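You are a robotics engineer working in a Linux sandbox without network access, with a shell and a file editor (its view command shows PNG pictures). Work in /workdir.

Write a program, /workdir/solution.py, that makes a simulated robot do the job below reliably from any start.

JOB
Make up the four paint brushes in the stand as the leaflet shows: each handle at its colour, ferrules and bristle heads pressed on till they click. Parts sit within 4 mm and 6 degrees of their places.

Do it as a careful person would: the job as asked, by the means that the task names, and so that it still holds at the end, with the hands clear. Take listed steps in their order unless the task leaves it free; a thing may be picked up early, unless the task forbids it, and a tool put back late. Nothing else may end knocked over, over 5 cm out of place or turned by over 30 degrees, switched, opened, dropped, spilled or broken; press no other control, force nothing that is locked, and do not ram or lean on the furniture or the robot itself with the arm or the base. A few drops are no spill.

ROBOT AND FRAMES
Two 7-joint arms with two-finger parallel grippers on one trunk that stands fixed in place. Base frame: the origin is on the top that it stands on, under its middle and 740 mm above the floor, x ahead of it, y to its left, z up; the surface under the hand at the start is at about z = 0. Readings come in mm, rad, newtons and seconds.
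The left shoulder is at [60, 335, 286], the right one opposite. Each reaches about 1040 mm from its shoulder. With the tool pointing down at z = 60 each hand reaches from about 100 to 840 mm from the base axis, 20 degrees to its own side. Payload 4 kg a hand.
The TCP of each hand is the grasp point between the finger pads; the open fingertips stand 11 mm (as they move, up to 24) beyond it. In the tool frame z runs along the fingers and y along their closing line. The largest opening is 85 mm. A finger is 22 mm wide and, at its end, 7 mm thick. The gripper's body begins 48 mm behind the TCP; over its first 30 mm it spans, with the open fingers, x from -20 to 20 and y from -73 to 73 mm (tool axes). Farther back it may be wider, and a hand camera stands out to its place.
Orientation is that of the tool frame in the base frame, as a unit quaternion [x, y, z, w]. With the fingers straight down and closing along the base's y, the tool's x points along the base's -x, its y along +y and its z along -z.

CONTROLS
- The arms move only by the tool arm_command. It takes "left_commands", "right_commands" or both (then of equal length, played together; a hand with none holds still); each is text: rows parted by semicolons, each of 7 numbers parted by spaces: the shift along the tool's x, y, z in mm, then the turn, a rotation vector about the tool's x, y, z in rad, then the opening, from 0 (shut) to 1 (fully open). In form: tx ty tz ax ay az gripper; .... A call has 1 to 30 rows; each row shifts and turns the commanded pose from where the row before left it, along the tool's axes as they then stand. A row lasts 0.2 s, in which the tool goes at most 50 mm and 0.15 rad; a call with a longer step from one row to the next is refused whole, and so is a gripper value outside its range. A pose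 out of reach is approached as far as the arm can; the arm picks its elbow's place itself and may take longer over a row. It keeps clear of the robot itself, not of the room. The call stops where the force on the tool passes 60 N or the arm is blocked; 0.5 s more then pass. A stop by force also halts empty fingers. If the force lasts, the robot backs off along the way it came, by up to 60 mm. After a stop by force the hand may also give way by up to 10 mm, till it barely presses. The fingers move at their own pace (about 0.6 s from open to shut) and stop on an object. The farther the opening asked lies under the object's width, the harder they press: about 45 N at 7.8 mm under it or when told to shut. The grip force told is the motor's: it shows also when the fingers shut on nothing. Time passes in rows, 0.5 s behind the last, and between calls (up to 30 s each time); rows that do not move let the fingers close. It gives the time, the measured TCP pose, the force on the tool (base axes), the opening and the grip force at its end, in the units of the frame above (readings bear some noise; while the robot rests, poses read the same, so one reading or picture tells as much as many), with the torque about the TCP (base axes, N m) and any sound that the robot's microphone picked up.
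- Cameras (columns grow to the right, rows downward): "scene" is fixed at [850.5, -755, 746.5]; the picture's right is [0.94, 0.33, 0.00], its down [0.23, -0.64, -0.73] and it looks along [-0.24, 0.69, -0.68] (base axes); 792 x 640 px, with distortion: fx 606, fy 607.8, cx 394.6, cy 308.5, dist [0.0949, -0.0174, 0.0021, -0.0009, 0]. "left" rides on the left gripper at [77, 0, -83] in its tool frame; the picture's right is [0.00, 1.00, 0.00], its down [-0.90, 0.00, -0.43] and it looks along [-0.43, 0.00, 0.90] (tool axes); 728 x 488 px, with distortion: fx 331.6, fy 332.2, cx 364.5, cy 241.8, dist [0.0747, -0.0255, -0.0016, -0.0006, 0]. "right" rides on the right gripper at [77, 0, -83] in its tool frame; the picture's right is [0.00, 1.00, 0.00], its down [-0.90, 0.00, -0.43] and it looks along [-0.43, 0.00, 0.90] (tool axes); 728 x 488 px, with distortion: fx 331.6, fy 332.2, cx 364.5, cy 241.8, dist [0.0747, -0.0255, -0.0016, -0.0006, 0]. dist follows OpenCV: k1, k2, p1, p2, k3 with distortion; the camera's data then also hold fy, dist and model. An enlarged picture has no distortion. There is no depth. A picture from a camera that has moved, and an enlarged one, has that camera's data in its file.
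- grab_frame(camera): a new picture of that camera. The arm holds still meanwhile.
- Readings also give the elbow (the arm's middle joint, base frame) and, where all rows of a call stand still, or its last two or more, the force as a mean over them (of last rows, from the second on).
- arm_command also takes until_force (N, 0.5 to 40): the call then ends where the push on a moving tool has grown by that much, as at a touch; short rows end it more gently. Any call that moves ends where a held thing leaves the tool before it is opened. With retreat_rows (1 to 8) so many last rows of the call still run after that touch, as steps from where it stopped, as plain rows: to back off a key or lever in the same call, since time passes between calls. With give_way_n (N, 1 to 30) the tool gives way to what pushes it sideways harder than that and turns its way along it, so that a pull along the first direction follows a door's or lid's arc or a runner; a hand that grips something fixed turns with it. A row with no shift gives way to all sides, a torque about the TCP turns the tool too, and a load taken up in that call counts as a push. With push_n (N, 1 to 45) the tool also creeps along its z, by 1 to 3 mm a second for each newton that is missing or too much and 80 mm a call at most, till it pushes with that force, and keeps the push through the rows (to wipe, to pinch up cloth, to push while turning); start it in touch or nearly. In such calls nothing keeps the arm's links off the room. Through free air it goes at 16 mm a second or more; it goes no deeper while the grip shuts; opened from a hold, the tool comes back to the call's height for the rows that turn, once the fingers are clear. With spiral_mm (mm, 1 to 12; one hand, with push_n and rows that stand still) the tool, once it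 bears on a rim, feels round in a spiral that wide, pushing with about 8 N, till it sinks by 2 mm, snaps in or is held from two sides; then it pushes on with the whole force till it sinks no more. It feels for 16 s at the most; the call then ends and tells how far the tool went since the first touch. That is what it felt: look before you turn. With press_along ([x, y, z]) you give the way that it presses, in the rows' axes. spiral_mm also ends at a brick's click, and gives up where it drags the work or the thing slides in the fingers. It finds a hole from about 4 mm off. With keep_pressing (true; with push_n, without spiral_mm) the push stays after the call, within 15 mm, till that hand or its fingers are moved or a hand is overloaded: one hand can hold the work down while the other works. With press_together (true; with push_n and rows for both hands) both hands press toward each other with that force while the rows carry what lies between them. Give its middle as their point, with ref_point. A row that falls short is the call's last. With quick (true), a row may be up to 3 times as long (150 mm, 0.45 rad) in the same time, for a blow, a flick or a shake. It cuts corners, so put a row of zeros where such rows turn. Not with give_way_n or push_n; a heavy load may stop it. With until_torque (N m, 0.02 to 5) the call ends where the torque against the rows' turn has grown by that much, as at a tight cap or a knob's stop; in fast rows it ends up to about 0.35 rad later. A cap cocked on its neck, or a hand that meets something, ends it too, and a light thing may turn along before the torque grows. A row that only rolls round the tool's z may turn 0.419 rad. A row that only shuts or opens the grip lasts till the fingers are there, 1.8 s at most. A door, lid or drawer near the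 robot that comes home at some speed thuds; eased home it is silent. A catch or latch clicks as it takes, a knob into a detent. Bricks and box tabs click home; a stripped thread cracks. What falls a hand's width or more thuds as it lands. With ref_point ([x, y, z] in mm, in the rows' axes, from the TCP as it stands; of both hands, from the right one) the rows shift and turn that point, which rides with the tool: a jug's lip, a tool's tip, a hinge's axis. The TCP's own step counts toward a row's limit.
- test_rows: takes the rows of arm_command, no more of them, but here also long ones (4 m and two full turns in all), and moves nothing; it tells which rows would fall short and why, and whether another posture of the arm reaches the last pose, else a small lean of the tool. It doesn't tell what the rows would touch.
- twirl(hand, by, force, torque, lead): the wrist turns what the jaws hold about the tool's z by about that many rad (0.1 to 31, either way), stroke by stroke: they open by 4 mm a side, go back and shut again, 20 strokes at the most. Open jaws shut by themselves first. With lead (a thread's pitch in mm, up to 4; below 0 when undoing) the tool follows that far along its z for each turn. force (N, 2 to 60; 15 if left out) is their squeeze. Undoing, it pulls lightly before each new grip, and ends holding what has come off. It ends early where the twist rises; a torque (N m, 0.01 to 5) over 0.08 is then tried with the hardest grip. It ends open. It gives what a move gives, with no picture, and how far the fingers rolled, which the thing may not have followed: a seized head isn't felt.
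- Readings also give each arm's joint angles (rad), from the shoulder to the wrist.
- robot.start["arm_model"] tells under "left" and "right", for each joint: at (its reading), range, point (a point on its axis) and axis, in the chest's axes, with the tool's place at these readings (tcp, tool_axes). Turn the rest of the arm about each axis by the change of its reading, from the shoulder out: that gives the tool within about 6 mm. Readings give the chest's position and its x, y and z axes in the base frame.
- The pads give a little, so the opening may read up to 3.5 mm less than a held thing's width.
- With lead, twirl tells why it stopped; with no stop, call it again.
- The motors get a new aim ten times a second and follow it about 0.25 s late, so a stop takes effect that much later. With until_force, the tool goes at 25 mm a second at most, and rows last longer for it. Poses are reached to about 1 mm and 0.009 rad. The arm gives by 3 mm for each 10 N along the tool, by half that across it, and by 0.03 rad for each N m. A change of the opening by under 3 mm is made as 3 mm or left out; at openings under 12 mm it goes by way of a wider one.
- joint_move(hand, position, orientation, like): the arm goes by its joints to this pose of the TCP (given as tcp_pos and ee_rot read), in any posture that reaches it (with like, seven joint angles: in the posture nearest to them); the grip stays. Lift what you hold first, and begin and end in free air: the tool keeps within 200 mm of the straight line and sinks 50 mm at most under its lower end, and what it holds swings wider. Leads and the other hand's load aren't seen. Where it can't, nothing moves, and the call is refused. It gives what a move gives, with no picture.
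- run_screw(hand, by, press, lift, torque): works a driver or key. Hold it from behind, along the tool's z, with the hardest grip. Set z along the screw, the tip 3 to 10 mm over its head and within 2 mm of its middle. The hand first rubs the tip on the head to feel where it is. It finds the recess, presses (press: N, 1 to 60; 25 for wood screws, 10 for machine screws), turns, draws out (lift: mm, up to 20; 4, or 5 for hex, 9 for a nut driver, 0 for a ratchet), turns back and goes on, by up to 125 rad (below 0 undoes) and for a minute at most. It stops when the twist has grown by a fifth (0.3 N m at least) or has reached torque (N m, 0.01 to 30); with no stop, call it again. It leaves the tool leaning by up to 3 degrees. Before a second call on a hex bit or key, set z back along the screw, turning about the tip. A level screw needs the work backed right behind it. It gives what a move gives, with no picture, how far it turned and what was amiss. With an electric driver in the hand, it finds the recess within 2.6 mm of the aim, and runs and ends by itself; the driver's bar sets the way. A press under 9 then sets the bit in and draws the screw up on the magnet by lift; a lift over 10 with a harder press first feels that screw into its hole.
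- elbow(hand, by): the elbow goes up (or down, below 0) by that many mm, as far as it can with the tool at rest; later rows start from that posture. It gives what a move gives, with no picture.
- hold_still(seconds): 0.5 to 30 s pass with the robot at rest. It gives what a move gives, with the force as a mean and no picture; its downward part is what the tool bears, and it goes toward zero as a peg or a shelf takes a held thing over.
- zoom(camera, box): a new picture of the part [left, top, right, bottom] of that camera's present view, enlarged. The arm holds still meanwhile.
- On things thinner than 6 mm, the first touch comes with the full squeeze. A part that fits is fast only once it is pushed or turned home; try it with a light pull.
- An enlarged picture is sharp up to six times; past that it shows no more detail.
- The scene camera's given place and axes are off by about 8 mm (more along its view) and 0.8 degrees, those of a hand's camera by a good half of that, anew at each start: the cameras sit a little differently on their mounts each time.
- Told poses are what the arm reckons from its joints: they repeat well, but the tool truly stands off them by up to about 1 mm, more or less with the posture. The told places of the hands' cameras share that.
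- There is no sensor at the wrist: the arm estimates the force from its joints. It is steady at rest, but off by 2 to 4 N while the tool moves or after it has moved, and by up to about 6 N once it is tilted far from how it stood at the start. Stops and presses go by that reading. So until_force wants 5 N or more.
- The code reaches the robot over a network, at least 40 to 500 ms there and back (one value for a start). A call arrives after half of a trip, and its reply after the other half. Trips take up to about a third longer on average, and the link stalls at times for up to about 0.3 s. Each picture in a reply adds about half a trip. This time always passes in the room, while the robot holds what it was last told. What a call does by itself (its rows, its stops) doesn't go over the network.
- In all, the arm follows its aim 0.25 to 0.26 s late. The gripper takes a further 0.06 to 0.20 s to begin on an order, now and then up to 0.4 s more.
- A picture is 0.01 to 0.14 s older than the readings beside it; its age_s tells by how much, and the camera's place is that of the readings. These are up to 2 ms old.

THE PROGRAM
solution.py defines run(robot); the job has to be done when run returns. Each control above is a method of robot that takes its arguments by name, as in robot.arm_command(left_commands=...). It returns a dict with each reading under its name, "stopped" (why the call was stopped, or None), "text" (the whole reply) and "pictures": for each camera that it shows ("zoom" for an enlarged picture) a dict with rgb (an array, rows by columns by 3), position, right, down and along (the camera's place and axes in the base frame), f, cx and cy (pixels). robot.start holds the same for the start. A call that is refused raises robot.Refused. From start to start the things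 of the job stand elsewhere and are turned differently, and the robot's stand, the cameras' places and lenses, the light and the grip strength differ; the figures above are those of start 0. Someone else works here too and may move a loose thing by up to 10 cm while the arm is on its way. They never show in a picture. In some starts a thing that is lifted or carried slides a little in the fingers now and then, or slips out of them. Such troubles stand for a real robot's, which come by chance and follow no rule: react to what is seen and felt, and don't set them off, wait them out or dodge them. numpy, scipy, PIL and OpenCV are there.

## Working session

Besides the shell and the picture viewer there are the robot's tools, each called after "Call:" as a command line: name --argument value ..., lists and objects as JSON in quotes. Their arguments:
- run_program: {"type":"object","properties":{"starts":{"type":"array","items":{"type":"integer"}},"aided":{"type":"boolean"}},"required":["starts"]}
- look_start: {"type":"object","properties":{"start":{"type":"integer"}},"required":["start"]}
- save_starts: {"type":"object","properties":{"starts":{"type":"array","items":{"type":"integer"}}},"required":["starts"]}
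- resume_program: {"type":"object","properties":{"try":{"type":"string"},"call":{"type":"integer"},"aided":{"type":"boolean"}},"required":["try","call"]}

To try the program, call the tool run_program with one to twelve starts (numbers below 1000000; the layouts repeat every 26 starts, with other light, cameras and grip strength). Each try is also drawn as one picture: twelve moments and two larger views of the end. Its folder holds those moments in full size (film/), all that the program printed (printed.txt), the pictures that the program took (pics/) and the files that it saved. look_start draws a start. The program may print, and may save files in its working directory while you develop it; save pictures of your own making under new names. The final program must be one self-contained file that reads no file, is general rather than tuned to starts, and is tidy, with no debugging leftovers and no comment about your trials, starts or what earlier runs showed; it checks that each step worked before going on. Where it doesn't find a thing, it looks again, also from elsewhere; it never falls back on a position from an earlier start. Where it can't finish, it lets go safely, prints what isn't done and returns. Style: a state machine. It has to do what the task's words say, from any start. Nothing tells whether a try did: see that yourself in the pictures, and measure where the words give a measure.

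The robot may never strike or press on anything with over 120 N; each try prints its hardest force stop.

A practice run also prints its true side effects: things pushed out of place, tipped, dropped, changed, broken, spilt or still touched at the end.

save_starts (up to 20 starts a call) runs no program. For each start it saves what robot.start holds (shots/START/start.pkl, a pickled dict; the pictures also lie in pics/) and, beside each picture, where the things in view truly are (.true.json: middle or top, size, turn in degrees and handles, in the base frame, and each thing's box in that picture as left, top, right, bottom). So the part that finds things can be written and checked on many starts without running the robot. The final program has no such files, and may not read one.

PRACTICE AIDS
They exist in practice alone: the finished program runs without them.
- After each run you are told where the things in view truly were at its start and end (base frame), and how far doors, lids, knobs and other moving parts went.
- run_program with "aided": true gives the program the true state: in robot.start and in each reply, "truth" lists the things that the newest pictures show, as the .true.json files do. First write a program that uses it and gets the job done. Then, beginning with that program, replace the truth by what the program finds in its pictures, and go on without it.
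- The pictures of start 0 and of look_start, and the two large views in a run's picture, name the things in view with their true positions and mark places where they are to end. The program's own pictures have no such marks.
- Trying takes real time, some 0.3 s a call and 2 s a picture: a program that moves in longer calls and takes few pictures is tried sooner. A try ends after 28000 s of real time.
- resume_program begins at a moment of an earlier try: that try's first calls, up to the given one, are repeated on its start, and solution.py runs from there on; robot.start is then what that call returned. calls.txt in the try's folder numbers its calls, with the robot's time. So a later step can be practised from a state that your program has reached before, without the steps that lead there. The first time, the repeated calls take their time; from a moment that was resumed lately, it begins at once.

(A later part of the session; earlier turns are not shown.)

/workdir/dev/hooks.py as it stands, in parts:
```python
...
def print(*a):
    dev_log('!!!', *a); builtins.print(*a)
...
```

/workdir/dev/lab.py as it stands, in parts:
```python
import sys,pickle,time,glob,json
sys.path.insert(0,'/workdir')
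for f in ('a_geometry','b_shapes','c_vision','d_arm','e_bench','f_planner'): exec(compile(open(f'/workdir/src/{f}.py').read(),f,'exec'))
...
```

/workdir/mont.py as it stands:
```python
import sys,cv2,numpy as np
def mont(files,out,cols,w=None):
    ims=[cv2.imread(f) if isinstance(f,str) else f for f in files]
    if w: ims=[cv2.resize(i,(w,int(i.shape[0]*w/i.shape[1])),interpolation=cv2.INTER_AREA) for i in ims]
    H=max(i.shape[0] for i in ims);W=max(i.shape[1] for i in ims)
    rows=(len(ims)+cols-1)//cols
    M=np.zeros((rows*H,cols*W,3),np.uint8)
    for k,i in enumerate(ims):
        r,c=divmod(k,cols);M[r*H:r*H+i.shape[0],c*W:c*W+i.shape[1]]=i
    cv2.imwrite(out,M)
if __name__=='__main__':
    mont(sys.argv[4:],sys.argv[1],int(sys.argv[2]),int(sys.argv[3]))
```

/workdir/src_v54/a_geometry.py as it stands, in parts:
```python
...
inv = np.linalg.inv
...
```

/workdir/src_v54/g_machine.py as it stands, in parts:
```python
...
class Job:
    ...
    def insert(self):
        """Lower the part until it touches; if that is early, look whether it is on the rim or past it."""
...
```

```bash
cd /workdir && sed -n 196,285p runs/054_start98/calls.txt | tr '\n' ';' ; cd runs/054_start98/pics; python - <<'EOF'
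import sys; sys.path.insert(0,'/workdir')
from mont import mont
import cv2
ns=[218,219,226,227,237,238,241,242,243,248,253,255,256,257,262,263,275,276,279,280,287,288,293,294,306,307,308,312]
ims=[]
for n in ns:
    i=cv2.imread('%03d_zoom.png'%n); s=min(300/i.shape[1],260/i.shape[0]); i=cv2.resize(i,None,fx=s,fy=s,interpolation=cv2.INTER_AREA); cv2.putText(i,str(n),(3,18),0,.6,(0,255,255),2); ims.append(i)
mont(ims,'/workdir/m1.png',6)
EOF
```

```text
196 405.1 s hold_still;197 406.4 s hold_still;198 407.8 s arm_command;199 408.1 s zoom;200 408.6 s zoom;201 421.1 s arm_command;202 424.1 s arm_command;203 424.4 s zoom;204 424.9 s zoom;205 425.4 s zoom;206 427.2 s arm_command;207 430.4 s arm_command;208 433.4 s arm_command;209 433.7 s zoom;210 435.3 s arm_command;211 438.5 s arm_command;212 441.5 s arm_command;213 444.9 s arm_command;214 445.2 s zoom;215 448.9 s arm_command;216 449.1 s zoom;217 449.6 s zoom;218 450.1 s zoom;219 454.2 s arm_command;220 457.4 s arm_command;221 458.8 s arm_command;222 459.1 s zoom;223 459.6 s zoom;224 461.5 s arm_command;225 464.4 s arm_command;226 465.8 s arm_command;227 467.4 s arm_command;228 469.5 s arm_command;229 472.9 s arm_command;230 475.9 s arm_command;231 477.7 s hold_still;232 479.0 s hold_still;233 480.4 s arm_command;234 480.7 s zoom;235 481.2 s zoom;236 485.7 s arm_command;237 487.1 s arm_command;238 487.4 s zoom;239 487.9 s zoom;240 489.9 s arm_command;241 492.1 s arm_command;242 494.0 s arm_command;243 495.6 s arm_command;244 498.0 s arm_command;245 501.4 s arm_command;246 501.7 s zoom;247 502.2 s zoom;248 506.7 s arm_command;249 508.1 s arm_command;250 511.6 s arm_command;251 511.9 s zoom;252 512.3 s zoom;253 514.0 s arm_command;254 515.1 s arm_command;255 518.0 s arm_command;256 519.2 s arm_command;257 520.6 s arm_command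;258 522.8 s arm_command;259 525.6 s arm_command;260 530.2 s arm_command;261 534.2 s arm_command;262 536.6 s arm_command;263 537.0 s zoom;264 537.4 s zoom;265 538.0 s zoom;266 540.1 s arm_command;267 541.9 s arm_command;268 544.4 s arm_command;269 544.7 s zoom;270 545.1 s zoom;271 545.6 s zoom;272 547.1 s arm_command;273 548.5 s arm_command;274 549.7 s arm_command;275 550.9 s arm_command;276 555.2 s arm_command;277 556.5 s arm_command;278 557.7 s arm_command;279 559.7 s arm_command;280 560.0 s zoom;281 560.4 s zoom;282 568.5 s arm_command;283 569.7 s arm_command;284 570.0 s zoom;285 570.5 s zoom;
```

View /workdir/m1.png

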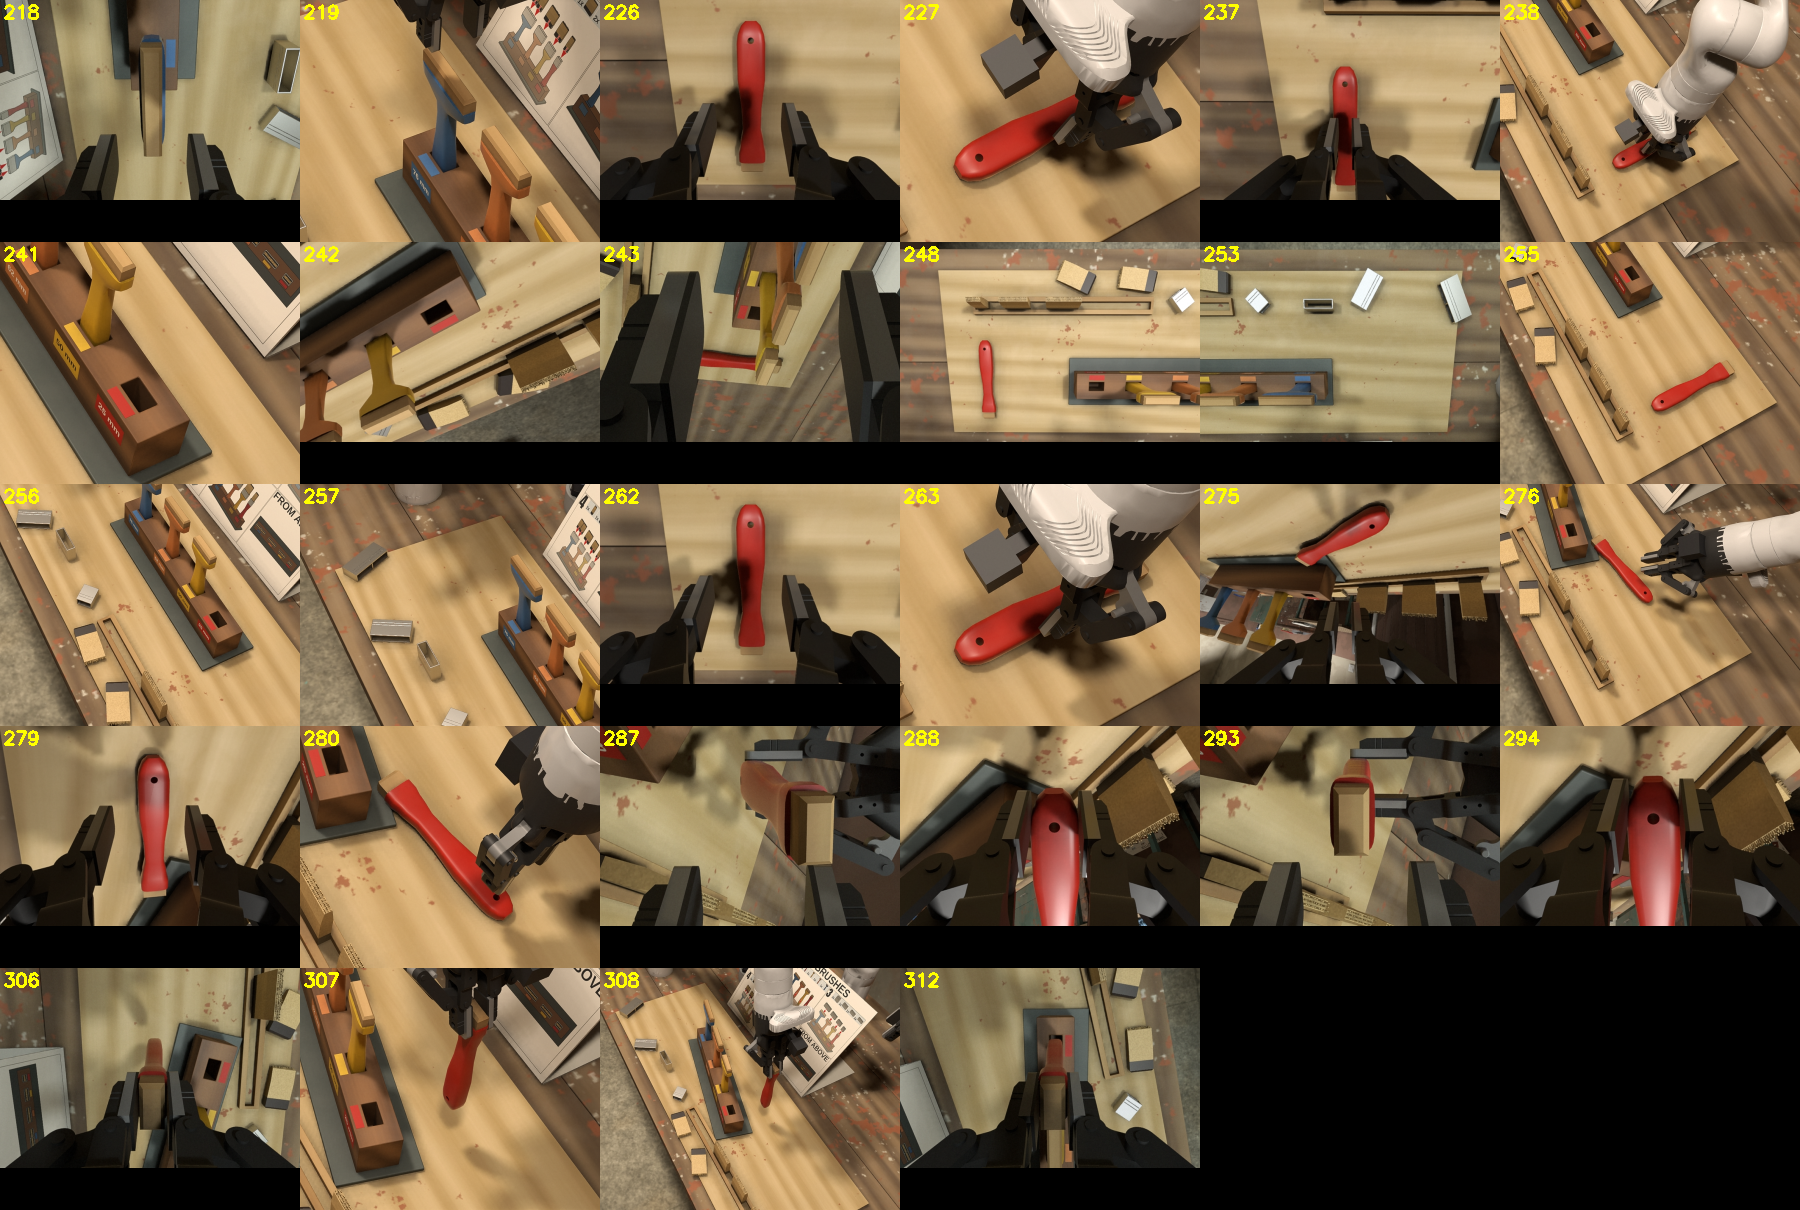

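```bash
cd /workdir && cat > solution.py <<'EOF'
def run(robot):
    s=robot.start
    for a in ('left','right'): print(a,s[a+'_tcp_pos'],s[a+'_ee_rot'],s[a+'_joint angles'],s[a+'_elbow'],s[a+'_width'],s[a+'_contact_force'])
    print([l[:250] for l in s['text'].split('\n') if l and not l.startswith(('left_','right_','chest','clock'))])
    for c in ('scene','left','right'): robot.grab_frame(camera=c)
EOF
cp solution.py /tmp/peek2.py
```

```text
(no output)
```

Call:
resume_program --try "054_start98" --call 228

```text
start 98: the program ran to its end; ended at 471 s after 3 calls; force stops 0; side effects: br handle narrow is still touched; picture: runs/055_start98/film.png
truly, at the start (base frame, mm): blue brush handle middle [217.0, -181.0, 17.0], turned 45.0 degrees; orange brush handle middle [291.0, -107.0, 17.0], turned 45.0 degrees; yellow brush handle middle [652.0, 253.0, 17.0], turned 45.0 degrees; red brush handle middle [715.0, 317.0, 17.0], turned 45.0 degrees; double tin ferrule middle [293.0, -335.0, 18.0], turned 161.0 degrees; twin bristle head middle [646.0, -31.0, 15.0], turned 127.0 degrees; twin bristle head middle [730.0, 48.0, 15.0], turned 111.0 degrees; wide tin ferrule middle [425.0, -227.0, 18.0], turned -74.0 degrees; wide bristle head middle [713.0, 101.0, 44.0], turned 45.0 degrees; medium tin ferrule middle [469.0, -144.0, 26.0], turned 45.0 degrees; medium bristle head middle [774.0, 162.0, 44.0], turned 45.0 degrees; narrow tin ferrule middle [559.0, -67.0, 18.0], turned 86.0 degrees; narrow bristle head middle [822.0, 209.0, 44.0], turned 45.0 degrees; brush leaflet middle [235.0, 170.0, 133.0], turned 46.0 degrees; brush stand middle [472.0, 72.0, 40.0], turned 45.0 degrees; brush job board middle [508.0, 37.0, 9.0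], turned 45.0 degrees
truly, at the end (base frame, mm): blue brush handle middle [384.0, -17.0, 102.0], turned -135.0 degrees; orange brush handle middle [454.0, 54.0, 102.0], turned -135.0 degrees; yellow brush handle middle [514.0, 114.0, 102.0], turned -135.0 degrees; red brush handle middle [718.0, 314.0, 52.0], turned 45.0 degrees; double tin ferrule middle [293.0, -335.0, 18.0], turned 161.0 degrees; twin bristle head middle [646.0, -31.0, 15.0], turned 127.0 degrees; twin bristle head middle [730.0, 48.0, 15.0], turned 111.0 degrees; wide tin ferrule middle [425.0, -227.0, 18.0], turned -74.0 degrees; wide bristle head middle [713.0, 101.0, 44.0], turned 45.0 degrees; medium tin ferrule middle [469.0, -144.0, 26.0], turned 45.0 degrees; medium bristle head middle [774.0, 162.0, 44.0], turned 45.0 degrees; narrow tin ferrule middle [559.0, -67.0, 18.0], turned 86.0 degrees; narrow bristle head middle [822.0, 209.0, 44.0], turned 45.0 degrees; brush job board middle [508.0, 37.0, 9.0], turned 45.0 degrees; brush stand middle [472.0, 72.0, 40.0], turned 45.0 degrees
left [749.6, 282.9, 71.2] [0.923, -0.378, 0.065, 0.029] [-0.049, 1.068, -0.19, 0.883, 0.075, 1.094, 0.712] [426.9, 352.9, 489.9] 26.6 [-2.1, -1.2, -1.8]
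right [293.7, -214.7, 387.3] [-0.479, 0.862, 0.08, 0.146] [0.361, -0.328, 0.127, 1.913, -0.197, 1.316, -2.337] [-64.0, -383.0, 684.0] 30.7 [1.1, -0.1, -1.2]
["right joints allow a turn about the tool's z of: [0.873, -6.283]"]
```

Call:
resume_program --try "054_start98" --call 229

```text
start 98: the program ran to its end; ended at 474 s after 3 calls; force stops 0; side effects: br handle narrow is still touched; picture: runs/056_start98/film.png
truly, at the start (base frame, mm): blue brush handle middle [217.0, -181.0, 17.0], turned 45.0 degrees; orange brush handle middle [291.0, -107.0, 17.0], turned 45.0 degrees; yellow brush handle middle [652.0, 253.0, 17.0], turned 45.0 degrees; red brush handle middle [715.0, 317.0, 17.0], turned 45.0 degrees; double tin ferrule middle [293.0, -335.0, 18.0], turned 161.0 degrees; twin bristle head middle [646.0, -31.0, 15.0], turned 127.0 degrees; twin bristle head middle [730.0, 48.0, 15.0], turned 111.0 degrees; wide tin ferrule middle [425.0, -227.0, 18.0], turned -74.0 degrees; wide bristle head middle [713.0, 101.0, 44.0], turned 45.0 degrees; medium tin ferrule middle [469.0, -144.0, 26.0], turned 45.0 degrees; medium bristle head middle [774.0, 162.0, 44.0], turned 45.0 degrees; narrow tin ferrule middle [559.0, -67.0, 18.0], turned 86.0 degrees; narrow bristle head middle [822.0, 209.0, 44.0], turned 45.0 degrees; brush leaflet middle [235.0, 170.0, 133.0], turned 46.0 degrees; brush stand middle [472.0, 72.0, 40.0], turned 45.0 degrees; brush job board middle [508.0, 37.0, 9.0], turned 45.0 degrees
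truly, at the end (base frame, mm): blue brush handle middle [384.0, -17.0, 102.0], turned -135.0 degrees; orange brush handle middle [454.0, 54.0, 102.0], turned -135.0 degrees; yellow brush handle middle [514.0, 114.0, 102.0], turned -135.0 degrees; red brush handle middle [636.0, 254.0, 43.0], turned 118.0 degrees; double tin ferrule middle [293.0, -335.0, 18.0], turned 161.0 degrees; twin bristle head middle [646.0, -31.0, 15.0], turned 127.0 degrees; twin bristle head middle [730.0, 48.0, 15.0], turned 111.0 degrees; wide tin ferrule middle [425.0, -227.0, 18.0], turned -74.0 degrees; wide bristle head middle [713.0, 101.0, 44.0], turned 45.0 degrees; medium tin ferrule middle [469.0, -144.0, 26.0], turned 45.0 degrees; medium bristle head middle [774.0, 162.0, 44.0], turned 45.0 degrees; narrow tin ferrule middle [559.0, -67.0, 18.0], turned 86.0 degrees; narrow bristle head middle [822.0, 209.0, 44.0], turned 45.0 degrees; brush stand middle [472.0, 72.0, 40.0], turned 45.0 degrees; brush job board middle [508.0, 37.0, 9.0], turned 45.0 degrees; brush leaflet middle [235.0, 170.0, 133.0], turned 46.0 degrees
left [676.0, 283.5, 76.6] [0.951, 0.251, -0.065, 0.168] [-0.129, 1.0, -0.065, 1.063, -0.326, 1.175, -0.283] [410.0, 381.0, 513.1] 28.5 [5.2, 16.4, -0.7]
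right [293.6, -214.8, 387.0] [-0.479, 0.862, 0.08, 0.146] [0.361, -0.328, 0.127, 1.913, -0.197, 1.316, -2.337] [-63.9, -383.0, 684.1] 30.7 [1.1, -0.2, -1.2]
["left joints allow a turn about the tool's z of: [4.014, -3.142]"]
```

Call:
resume_program --try "054_start98" --call 230

```text
start 98: the program ran to its end; ended at 477 s after 3 calls; force stops 0; side effects: none; picture: runs/057_start98/film.png
truly, at the start (base frame, mm): blue brush handle middle [217.0, -181.0, 17.0], turned 45.0 degrees; orange brush handle middle [291.0, -107.0, 17.0], turned 45.0 degrees; yellow brush handle middle [652.0, 253.0, 17.0], turned 45.0 degrees; red brush handle middle [715.0, 317.0, 17.0], turned 45.0 degrees; double tin ferrule middle [293.0, -335.0, 18.0], turned 161.0 degrees; twin bristle head middle [646.0, -31.0, 15.0], turned 127.0 degrees; twin bristle head middle [730.0, 48.0, 15.0], turned 111.0 degrees; wide tin ferrule middle [425.0, -227.0, 18.0], turned -74.0 degrees; wide bristle head middle [713.0, 101.0, 44.0], turned 45.0 degrees; medium tin ferrule middle [469.0, -144.0, 26.0], turned 45.0 degrees; medium bristle head middle [774.0, 162.0, 44.0], turned 45.0 degrees; narrow tin ferrule middle [559.0, -67.0, 18.0], turned 86.0 degrees; narrow bristle head middle [822.0, 209.0, 44.0], turned 45.0 degrees; brush leaflet middle [235.0, 170.0, 133.0], turned 46.0 degrees; brush stand middle [472.0, 72.0, 40.0], turned 45.0 degrees; brush job board middle [508.0, 37.0, 9.0], turned 45.0 degrees
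truly, at the end (base frame, mm): blue brush handle middle [377.0, -45.0, 102.0], turned -149.0 degrees; orange brush handle middle [463.0, 8.0, 102.0], turned -149.0 degrees; yellow brush handle middle [535.0, 52.0, 102.0], turned -149.0 degrees; red brush handle middle [616.0, 200.0, 20.0], turned 145.0 degrees; double tin ferrule middle [293.0, -335.0, 18.0], turned 161.0 degrees; twin bristle head middle [646.0, -31.0, 15.0], turned 127.0 degrees; twin bristle head middle [731.0, 48.0, 15.0], turned 111.0 degrees; wide tin ferrule middle [425.0, -227.0, 18.0], turned -74.0 degrees; wide bristle head middle [714.0, 101.0, 44.0], turned 45.0 degrees; medium tin ferrule middle [469.0, -144.0, 26.0], turned 45.0 degrees; medium bristle head middle [774.0, 162.0, 44.0], turned 45.0 degrees; narrow tin ferrule middle [559.0, -67.0, 18.0], turned 86.0 degrees; narrow bristle head middle [822.0, 209.0, 44.0], turned 45.0 degrees; brush job board middle [508.0, 37.0, 9.0], turned 45.0 degrees; brush stand middle [484.0, 20.0, 40.0], turned 31.0 degrees; brush leaflet middle [235.0, 170.0, 133.0], turned 46.0 degrees
left [646.9, 248.3, 129.2] [0.549, 0.752, -0.292, 0.22] [-0.208, 0.937, 0.024, 1.239, -0.792, 1.272, -1.292] [391.0, 405.0, 535.1] 0.0 [0.6, -0.5, -0.9]
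right [293.6, -214.7, 387.0] [-0.479, 0.862, 0.081, 0.146] [0.361, -0.328, 0.127, 1.913, -0.199, 1.316, -2.337] [-63.9, -383.0, 684.1] 30.7 [1.1, -0.2, -1.3]
["left joints allow a turn about the tool's z of: [5.411, -1.92]", 'heard: thud', 'stopped in row 12 (left hand): the held thing left the tool; the commanded pose is now the measured one']
```

```bash
cd /workdir && ls runs/056_start98/pics runs/055_start98/pics | grep png | tr '\n' ' '; python mont.py m1.png 2 790 $(ls runs/055_start98/pics/*scene.png | tail -1) $(ls runs/055_start98/pics/*left.png | tail -1) $(ls runs/056_start98/pics/*scene.png | tail -1) $(ls runs/056_start98/pics/*left.png | tail -1); python - <<'EOF'
import numpy as np
from scipy.spatial.transform import Rotation as R
for p,q,m in (([749.6, 282.9, 71.2],[0.923, -0.378, 0.065, 0.029],[718,314,52]),([676.0, 283.5, 76.6],[0.951, 0.251, -0.065, 0.168],[636,254,43])):
    r=R.from_quat(q); print(r.inv().apply(np.subtract(m,p)), r.as_matrix().round(2).T.tolist())
EOF
```

```text
270_scene.png 271_left.png 272_right.png 272_scene.png 273_left.png 274_right.png [-46.6132364   -0.07168257  12.71263363] [[0.71, -0.69, 0.14], [-0.7, -0.71, 0.0], [0.1, -0.1, -0.99]]
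[-41.07350135  -5.49721118  43.38154165] [[0.87, 0.46, -0.21], [0.5, -0.82, 0.29], [-0.04, -0.35, -0.94]]
```

View /workdir/m1.png

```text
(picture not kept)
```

```bash
cd /workdir && cat src/b_shapes.py
```

```text
# ---------------------------------------------------------------- the things

EDGE = np.dtype([("middle", float, 3), ("half", float, 3), ("faces", float, (2, 3)),
                 ("crease", float), ("weight", float), ("gain", float, 3)])
PATCH = np.dtype([("place", float, 3), ("normal", float, 3), ("looks", int, 2)])

# Brightness, redness and yellowness against the board's: the usual values and their spreads.
LOOKS = {
    "blue": ((-0.35, -0.48, -0.55), (0.6, 0.16, 0.18)),
    "orange": ((-0.15, 0.28, 0.16), (0.45, 0.07, 0.09)),
    "yellow": ((-0.2, 0.08, 0.66), (0.6, 0.08, 0.22)),
    "red": ((-0.65, 0.92, -0.1), (0.6, 0.25, 0.2)),
    "tin": ((0.1, -0.12, -0.27), (0.8, 0.06, 0.07)),
    "plug": ((-0.8, -0.07, -0.24), (0.45, 0.06, 0.07)),
    "plug side": ((-1.3, 0.05, 0.0), (0.35, 0.12, 0.2)),
    "bristle": ((0.0, 0.0, 0.03), (0.35, 0.05, 0.08)),
    "bristle side": ((-0.7, 0.11, 0.17), (0.28, 0.06, 0.08)),
    "wood": ((-0.5, 0.14, 0.0), (0.5, 0.07, 0.1)),
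    "plate": ((-0.55, -0.17, -0.24), (0.5, 0.06, 0.07)),
    "hole": ((-1.7, 0.0, -0.1), (0.4, 0.3, 0.3)),
    "paper": ((0.27, -0.1, -0.23), (0.3, 0.05, 0.06)),
}
LOOK_NAMES = list(LOOKS)

BOARD_TOP, STAND_TOP = 9.0, 70.0
SOCKETS = {"blue": -125.0, "orange": -25.0, "yellow": 60.0, "red": 128.0}
NECK_HEIGHT, NECK_WIDTH = 102.0, 22.0
GROOVES = np.array([22.4, 27.4])


def edge(a, b, faces, crease=1.0, weight=1.0, piece=7.0, gain=(1, 1, 1)):
    """An edge between two faces, in short pieces; crease tells how well it shows inside the outline."""
    count = max(1, round(norm(b - a) / piece))
    half = (b - a) / count / 2
    return np.array([(a + (2 * k + 1) * half, half, faces, crease, weight, gain) for k in range(count)], EDGE)


def loop(corners, face, **options):
    """The border of a figure on a face."""
    return np.concatenate([edge(a, b, (face, face), **options) for a, b in zip(corners, np.roll(corners, -1, 0))])


def section(z, width, thickness, radius=0.0):
    """The corners of a rectangle round the z axis, rounded if it has a radius."""
    corners = []
    for quarter, (x, y) in enumerate(((1, 1), (-1, 1), (-1, -1), (1, -1))):
        for angle in np.radians(90 * quarter + np.array((0, 30, 60, 90) if radius else (0,))):
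            corners.append((x * (width / 2 - radius) + radius * np.cos(angle),
                            y * (thickness / 2 - radius) + radius * np.sin(angle), z))
    return np.array(corners)


def loft(*sections, marked=None, **options):
    """The edges of the body through these sections; its colour changes at the height `marked`."""
    rings = np.array([section(*numbers) for numbers in sections])
    onward = np.roll(rings, -1, 1)
    sides = unit(cross(onward[1:] - rings[:-1], rings[1:] - onward[:-1]))
    cap = np.broadcast_to(Z, sides[:1].shape)
    layers = np.concatenate([-cap, sides, cap])
    lines = [(rings[k, j], onward[k, j], layers[k:k + 2, j]) for k, j in np.ndindex(rings.shape[:2])]
    lines += [(rings[k, j], rings[k + 1, j], sides[k, [j - 1, j]]) for k, j in np.ndindex(sides.shape[:2])]
    creases = [1.0 if a[2] == b[2] == marked else 0.8 * (faces[0] @ faces[1] < 0.6) for a, b, faces in lines]
    return np.concatenate([edge(*line, crease, **options) for line, crease in zip(lines, creases)])


def patches(places, normal, look, side_look=""):
    """Spots of a face, with their look where it faces up and where it stands; None is any look."""
    looks = [-1 if name is None else LOOK_NAMES.index(name or look) for name in (look, side_look)]
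    return np.array([(place, normal, looks) for place in places], PATCH)


def on_faces(xs, y, zs, *looks):
    return np.concatenate([patches(itertools.product(xs, [side * y], zs), side * Y, *looks) for side in (-1, 1)])


@dataclass(eq=False)
class Rest:
    """A way in which a thing rests on the board, and a spot of a telling look that then shows."""
    pose: np.ndarray
    spot: tuple
    look: str
    yaws: np.ndarray


@dataclass(eq=False)
class Shape:
    """core hides the shape's own edges; body is what must not be run into."""
    edges: np.ndarray
    patches: np.ndarray
    core: Boxes
    body: Boxes
    rests: list
    shiny: bool = False

    @cached_property
    def height(self):
        return self.body.corners()[:, 2].max()

    @cached_property
    def width(self):
        return 2 * self.body.halves[:, 0].max()


def lying(thickness):
    return shift(z=BOARD_TOP + thickness / 2) @ turn(X, 90)


def on_edge(width):
    return shift(z=BOARD_TOP + width / 2) @ turn(Y, -90)


STANDING = shift(z=BOARD_TOP)
FULL_TURN, HALF_TURN = np.arange(0, 360, 6), np.arange(0, 180, 6)


def stand_shape():
    """The stand on its board; x runs to the front, y from the blue socket to the red one."""
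    edges = [loft((14.8, 47, 329), (STAND_TOP, 48, 329.5), piece=20, weight=0.5),
             loft((10, 100, 350), (14.5, 100, 350), piece=20, weight=0.5),
             loop(section(BOARD_TOP, 330, 860) + 50 * X, Z, piece=30, weight=0.3)]
    spots = [patches(itertools.product([-17], range(-150, 151, 60), [STAND_TOP]), Z, "wood"),
             patches(itertools.product([42], range(-150, 151, 60), [14.5]), Z, "plate")]
    for colour, y in SOCKETS.items():
        edges += [loop(section(STAND_TOP, 17, 28) + y * Y, Z), loop(section(70.8, 9.2, 28.2) + (16.5, y, 0), Z)]
        spots += [patches([(16.5, y + along, 70.8) for along in (-7, 0, 7)], Z, colour),
                  patches([(0, y, STAND_TOP)], Z, "hole")]
    body = Boxes.of((-24, 24, -165, 165, 9, STAND_TOP), (-50, 50, -175, 175, 9, 14.5))
    rest = Rest(np.eye(4), (16.5, SOCKETS["yellow"], 70.8), "yellow", np.arange(0, 360, 1.5))
    return Shape(np.concatenate(edges), np.concatenate(spots), Boxes.of((-23, 23, -163, 163, 16, 68)), body, [rest])


def leaflet_shape():
    """The leaflet's sheet, which leans back from the origin at the middle of its lower edge."""
    lean = turn(Y, -30)
    corners = moved(lean, [(0, -210, 7), (0, 210, 7), (0, 210, 304), (0, -210, 304)])
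    margins = moved(lean, list(itertools.product([0], (-202, 202), range(20, 295, 30))))
    rest = Rest(np.eye(4), moved(lean, 14 * Z), "paper", np.arange(-24, 25, 1.5))
    return Shape(loop(corners, lean[:3, 0], piece=20), patches(margins, lean[:3, 0], "paper"), Boxes.of(),
                 Boxes.of((-200, 10, -218, 218, 0, 312)).at(lean), [rest])


def handle_shape(colour, width):
    """In each part's frame x is its width, y its thickness, and z runs up from its lower end."""
    hue_gain = 0.4 / norm(LOOKS[colour][0][1:])
    grip = loft((0, 10, 7, 2.5), (3, 15.8, 10.5, 4), (10, 23.5, 14, 5), (22, 26.2, 15, 5.5), (50, 26.6, 15.5, 5.5),
                (75, 22.3, 14.5, 5), (95, 19, 13.5, 5), (110, 18.7, 13.5, 5), (121, 22.5, 13.5, 5),
                (136, width - 1, 16.8, 5), (148, width, 16.8, 5), marked=148, piece=9, gain=(0.15, hue_gain, hue_gain))
    tenon = loft((148, width - 4.2, 12.6), (160, width - 4.2, 12.6), (163, width - 7.5, 9.3))
    spots = np.r_[on_faces([0], 7, range(28, 125, 16), colour),
                  on_faces(np.linspace(-0.4, 0.4, 5) * width, 8.4, [142], colour),
                  patches([(13, 0, z) for z in (25, 40, 55)], X, colour, None),
                  patches([(-13, 0, z) for z in (25, 40, 55)], -X, colour, None)]
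    body = Boxes.of((-13.3, 13.3, -7.7, 7.7, 0, 125), (-width / 2, width / 2, -8.4, 8.4, 125, 163))
    core = Boxes.of((3 - width / 2, width / 2 - 3, -6.5, 6.5, 137, 147),
                    (4 - width / 2, width / 2 - 4, -5, 5, 147, 160))
    rests = [Rest(lying(17), (0, 7, 80), colour, FULL_TURN), Rest(on_edge(width), (13, 0, 45), colour, FULL_TURN)]
    return Shape(np.r_[grip, tenon[tenon["middle"][:, 2] > 148]], spots, core, body, rests)


def ferrule_shape(width):
    width -= 0.2
    edges = np.r_[loft((0, width, 16.9), (34, width, 16.9)),
                  loop(section(34, width - 3, 13.9), Z, weight=0.4), loop(section(0, width - 3, 13.9), -Z, weight=0.4)]
    xs = np.linspace(-0.4, 0.4, 5) * width
    spots = np.r_[on_faces(xs, 8.45, (4, 17, 31), "tin", None),
                  patches(itertools.product(xs, (-7.7, 7.7), [34]), Z, "tin", None),
                  patches(itertools.product(xs, (-7.7, 7.7), [0]), -Z, "tin", None),
                  patches(itertools.product([width / 2], (-4, 4), (5, 17, 29)), X, "tin", None),
                  patches(itertools.product([-width / 2], (-4, 4), (5, 17, 29)), -X, "tin", None)]
    rests = [Rest(lying(17), (0, 8.45, 17), "tin", HALF_TURN), Rest(STANDING, (0, 7.7, 34), "tin", HALF_TURN),
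             Rest(on_edge(width), (width / 2, 0, 17), "tin", HALF_TURN)]
    return Shape(edges, spots, Boxes.of(), Boxes.of((-width / 2, width / 2, -8.45, 8.45, 0, 34)), rests, shiny=True)


@lru_cache(maxsize=None)
def head_shape(width):
    edges = loft((0, width - 3.1, 8.2), (4.9, width, 12.5), (18, width, 12.5), (47, width, 12.4), (66, width, 6.9),
                 marked=18)
    xs = np.linspace(-0.38, 0.38, 4) * width
    spots = np.r_[on_faces(xs, 6.2, (11, 15), "plug", "plug side"),
                  on_faces(xs, 6.2, (24, 42), "bristle", "bristle side"),
                  patches([(x, 4.9, 56) for x in xs], Y + 0.3 * Z, "bristle", "bristle side"),
                  patches([(x, -4.9, 56) for x in xs], 0.3 * Z - Y, "bristle", "bristle side"),
                  patches([(width / 2, 0, z) for z in (8, 14)], X, "plug", "plug side"),
                  patches([(width / 2, 0, z) for z in (26, 46)], X, "bristle", "bristle side")]
    rests = [Rest(lying(12.5), (0, 6.2, 11), "plug", FULL_TURN),
             Rest(STANDING, (0, 4.9, 56), "bristle side", FULL_TURN),
             Rest(on_edge(width), (width / 2, 0, 11), "plug", FULL_TURN)]
    body = Boxes.of((-width / 2, width / 2, -6.25, 6.25, 0, 50), (-width / 2, width / 2, -4.5, 4.5, 50, 68))
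    return Shape(edges, spots, Boxes.of(), body, rests)


# The fixed things, in the board's frame, which is the stand's too; only the robot's pieces are in its own.
STAND, LEAFLET = stand_shape(), leaflet_shape()
BOARD = Boxes.of((-115, 215, -430, 430, -20, BOARD_TOP))
RACK = Boxes.of((134, 142.3, 12, 373, 0, 19), (157.7, 166, 12, 373, 0, 19),
                (134, 166, 12, 20, 0, 19), (134, 166, 365, 373, 0, 19))
TABLE = Boxes.of((-630, 255, -780, 780, -60, 0))
WALLS = Boxes.of((-800, -620, -900, 900, 0, 1200), (-800, 600, 745, 900, 0, 1200))
LEAFLET_ZONE = Boxes.of((-200, 0, -335, 365, 0, 305)).at(shift(x=-125) @ turn(Y, -24.5))
MAST = Boxes.of((-80, 55, -55, 55, 0, 1200))
ARM_FEET = Boxes.of((5, 115, 280, 390, 0, 330), (5, 115, -390, -280, 0, 330))


@dataclass(frozen=True)
class Kind:
    """How a kind of part is held and seated; but for the thickness, all lengths run along its axis.

    seat: its lower end above its carrier's. depth: how far it overlaps its carrier.
    entered: the height over its seat below which it is past the rim.
    top_holds: the fingertips' heights for seating it. side_holds: where to take it by its sides.
    least_merit: below it, a fit of the part in the fingers is not believed.
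    """
    thickness: float
    length: float
    seat: float
    depth: float
    entered: float
    top_holds: tuple
    side_holds: tuple
    least_merit: float


HANDLE = Kind(16.8, 163.0, 20.0, 50.0, 4.0, (135,), (46, 34, 22), 0.4)
FERRULE = Kind(16.9, 34.0, 148.0, 15.0, 7.5, (13, 20), (15, 8, 23), 0.42)
HEAD = Kind(12.5, 67.0, 15.0, 19.0, 16.0, (25, 31), (24, 11, 35, 46, 56), 0.5)


@dataclass(eq=False)
class Part:
    """pose is None while the part is not found. grooves sums up the signs that it is the right way up.

    It is seated once it rests on its brush, and home once it has clicked or needs no click.
    failures are the grasps of it that came to nothing. It is skipped if it or its carrier cannot be had.
    """
    name: str
    kind: Kind
    colour: str
    width: float
    shape: Shape
    carrier: "Part" = None
    offset: float = 0.0
    pose: np.ndarray = None
    grooves: float = 0.0
    seated: bool = False
    home: bool = False
    skipped: bool = False
    failures: tuple = ()
    regrips: int = 0

    @property
    def middle(self):
        return moved(self.pose, self.shape.height / 2 * Z)

    @property
    def level(self):
        """The height of its lower end in the finished brush."""
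        return self.kind.seat + (self.carrier.level if self.carrier else 0)

    def boxes(self):
        return self.shape.body.at(self.pose)


def make_parts():
    """All parts, in the leaflet's order."""
    handles, ferrules, heads = [], [], []
    for colour, size, width in (("blue", "double", 80), ("orange", "wide", 66), ("yellow", "medium", 54),
                                ("red", "narrow", 29)):
        handles.append(Part(f"{colour} handle", HANDLE, colour, 26.6, handle_shape(colour, width)))
        ferrules.append(Part(f"{size} ferrule", FERRULE, colour, width, ferrule_shape(width), handles[-1]))
        slots = ((("first twin", 36.5, -19.6), ("second twin", 36.5, 19.6)) if size == "double"
                 else ((size, width - 4.5, 0.0),))
        heads += [Part(f"{name} head", HEAD, colour, across, head_shape(across), ferrules[-1], offset)
                  for name, across, offset in slots]
    return handles + ferrules + heads
```

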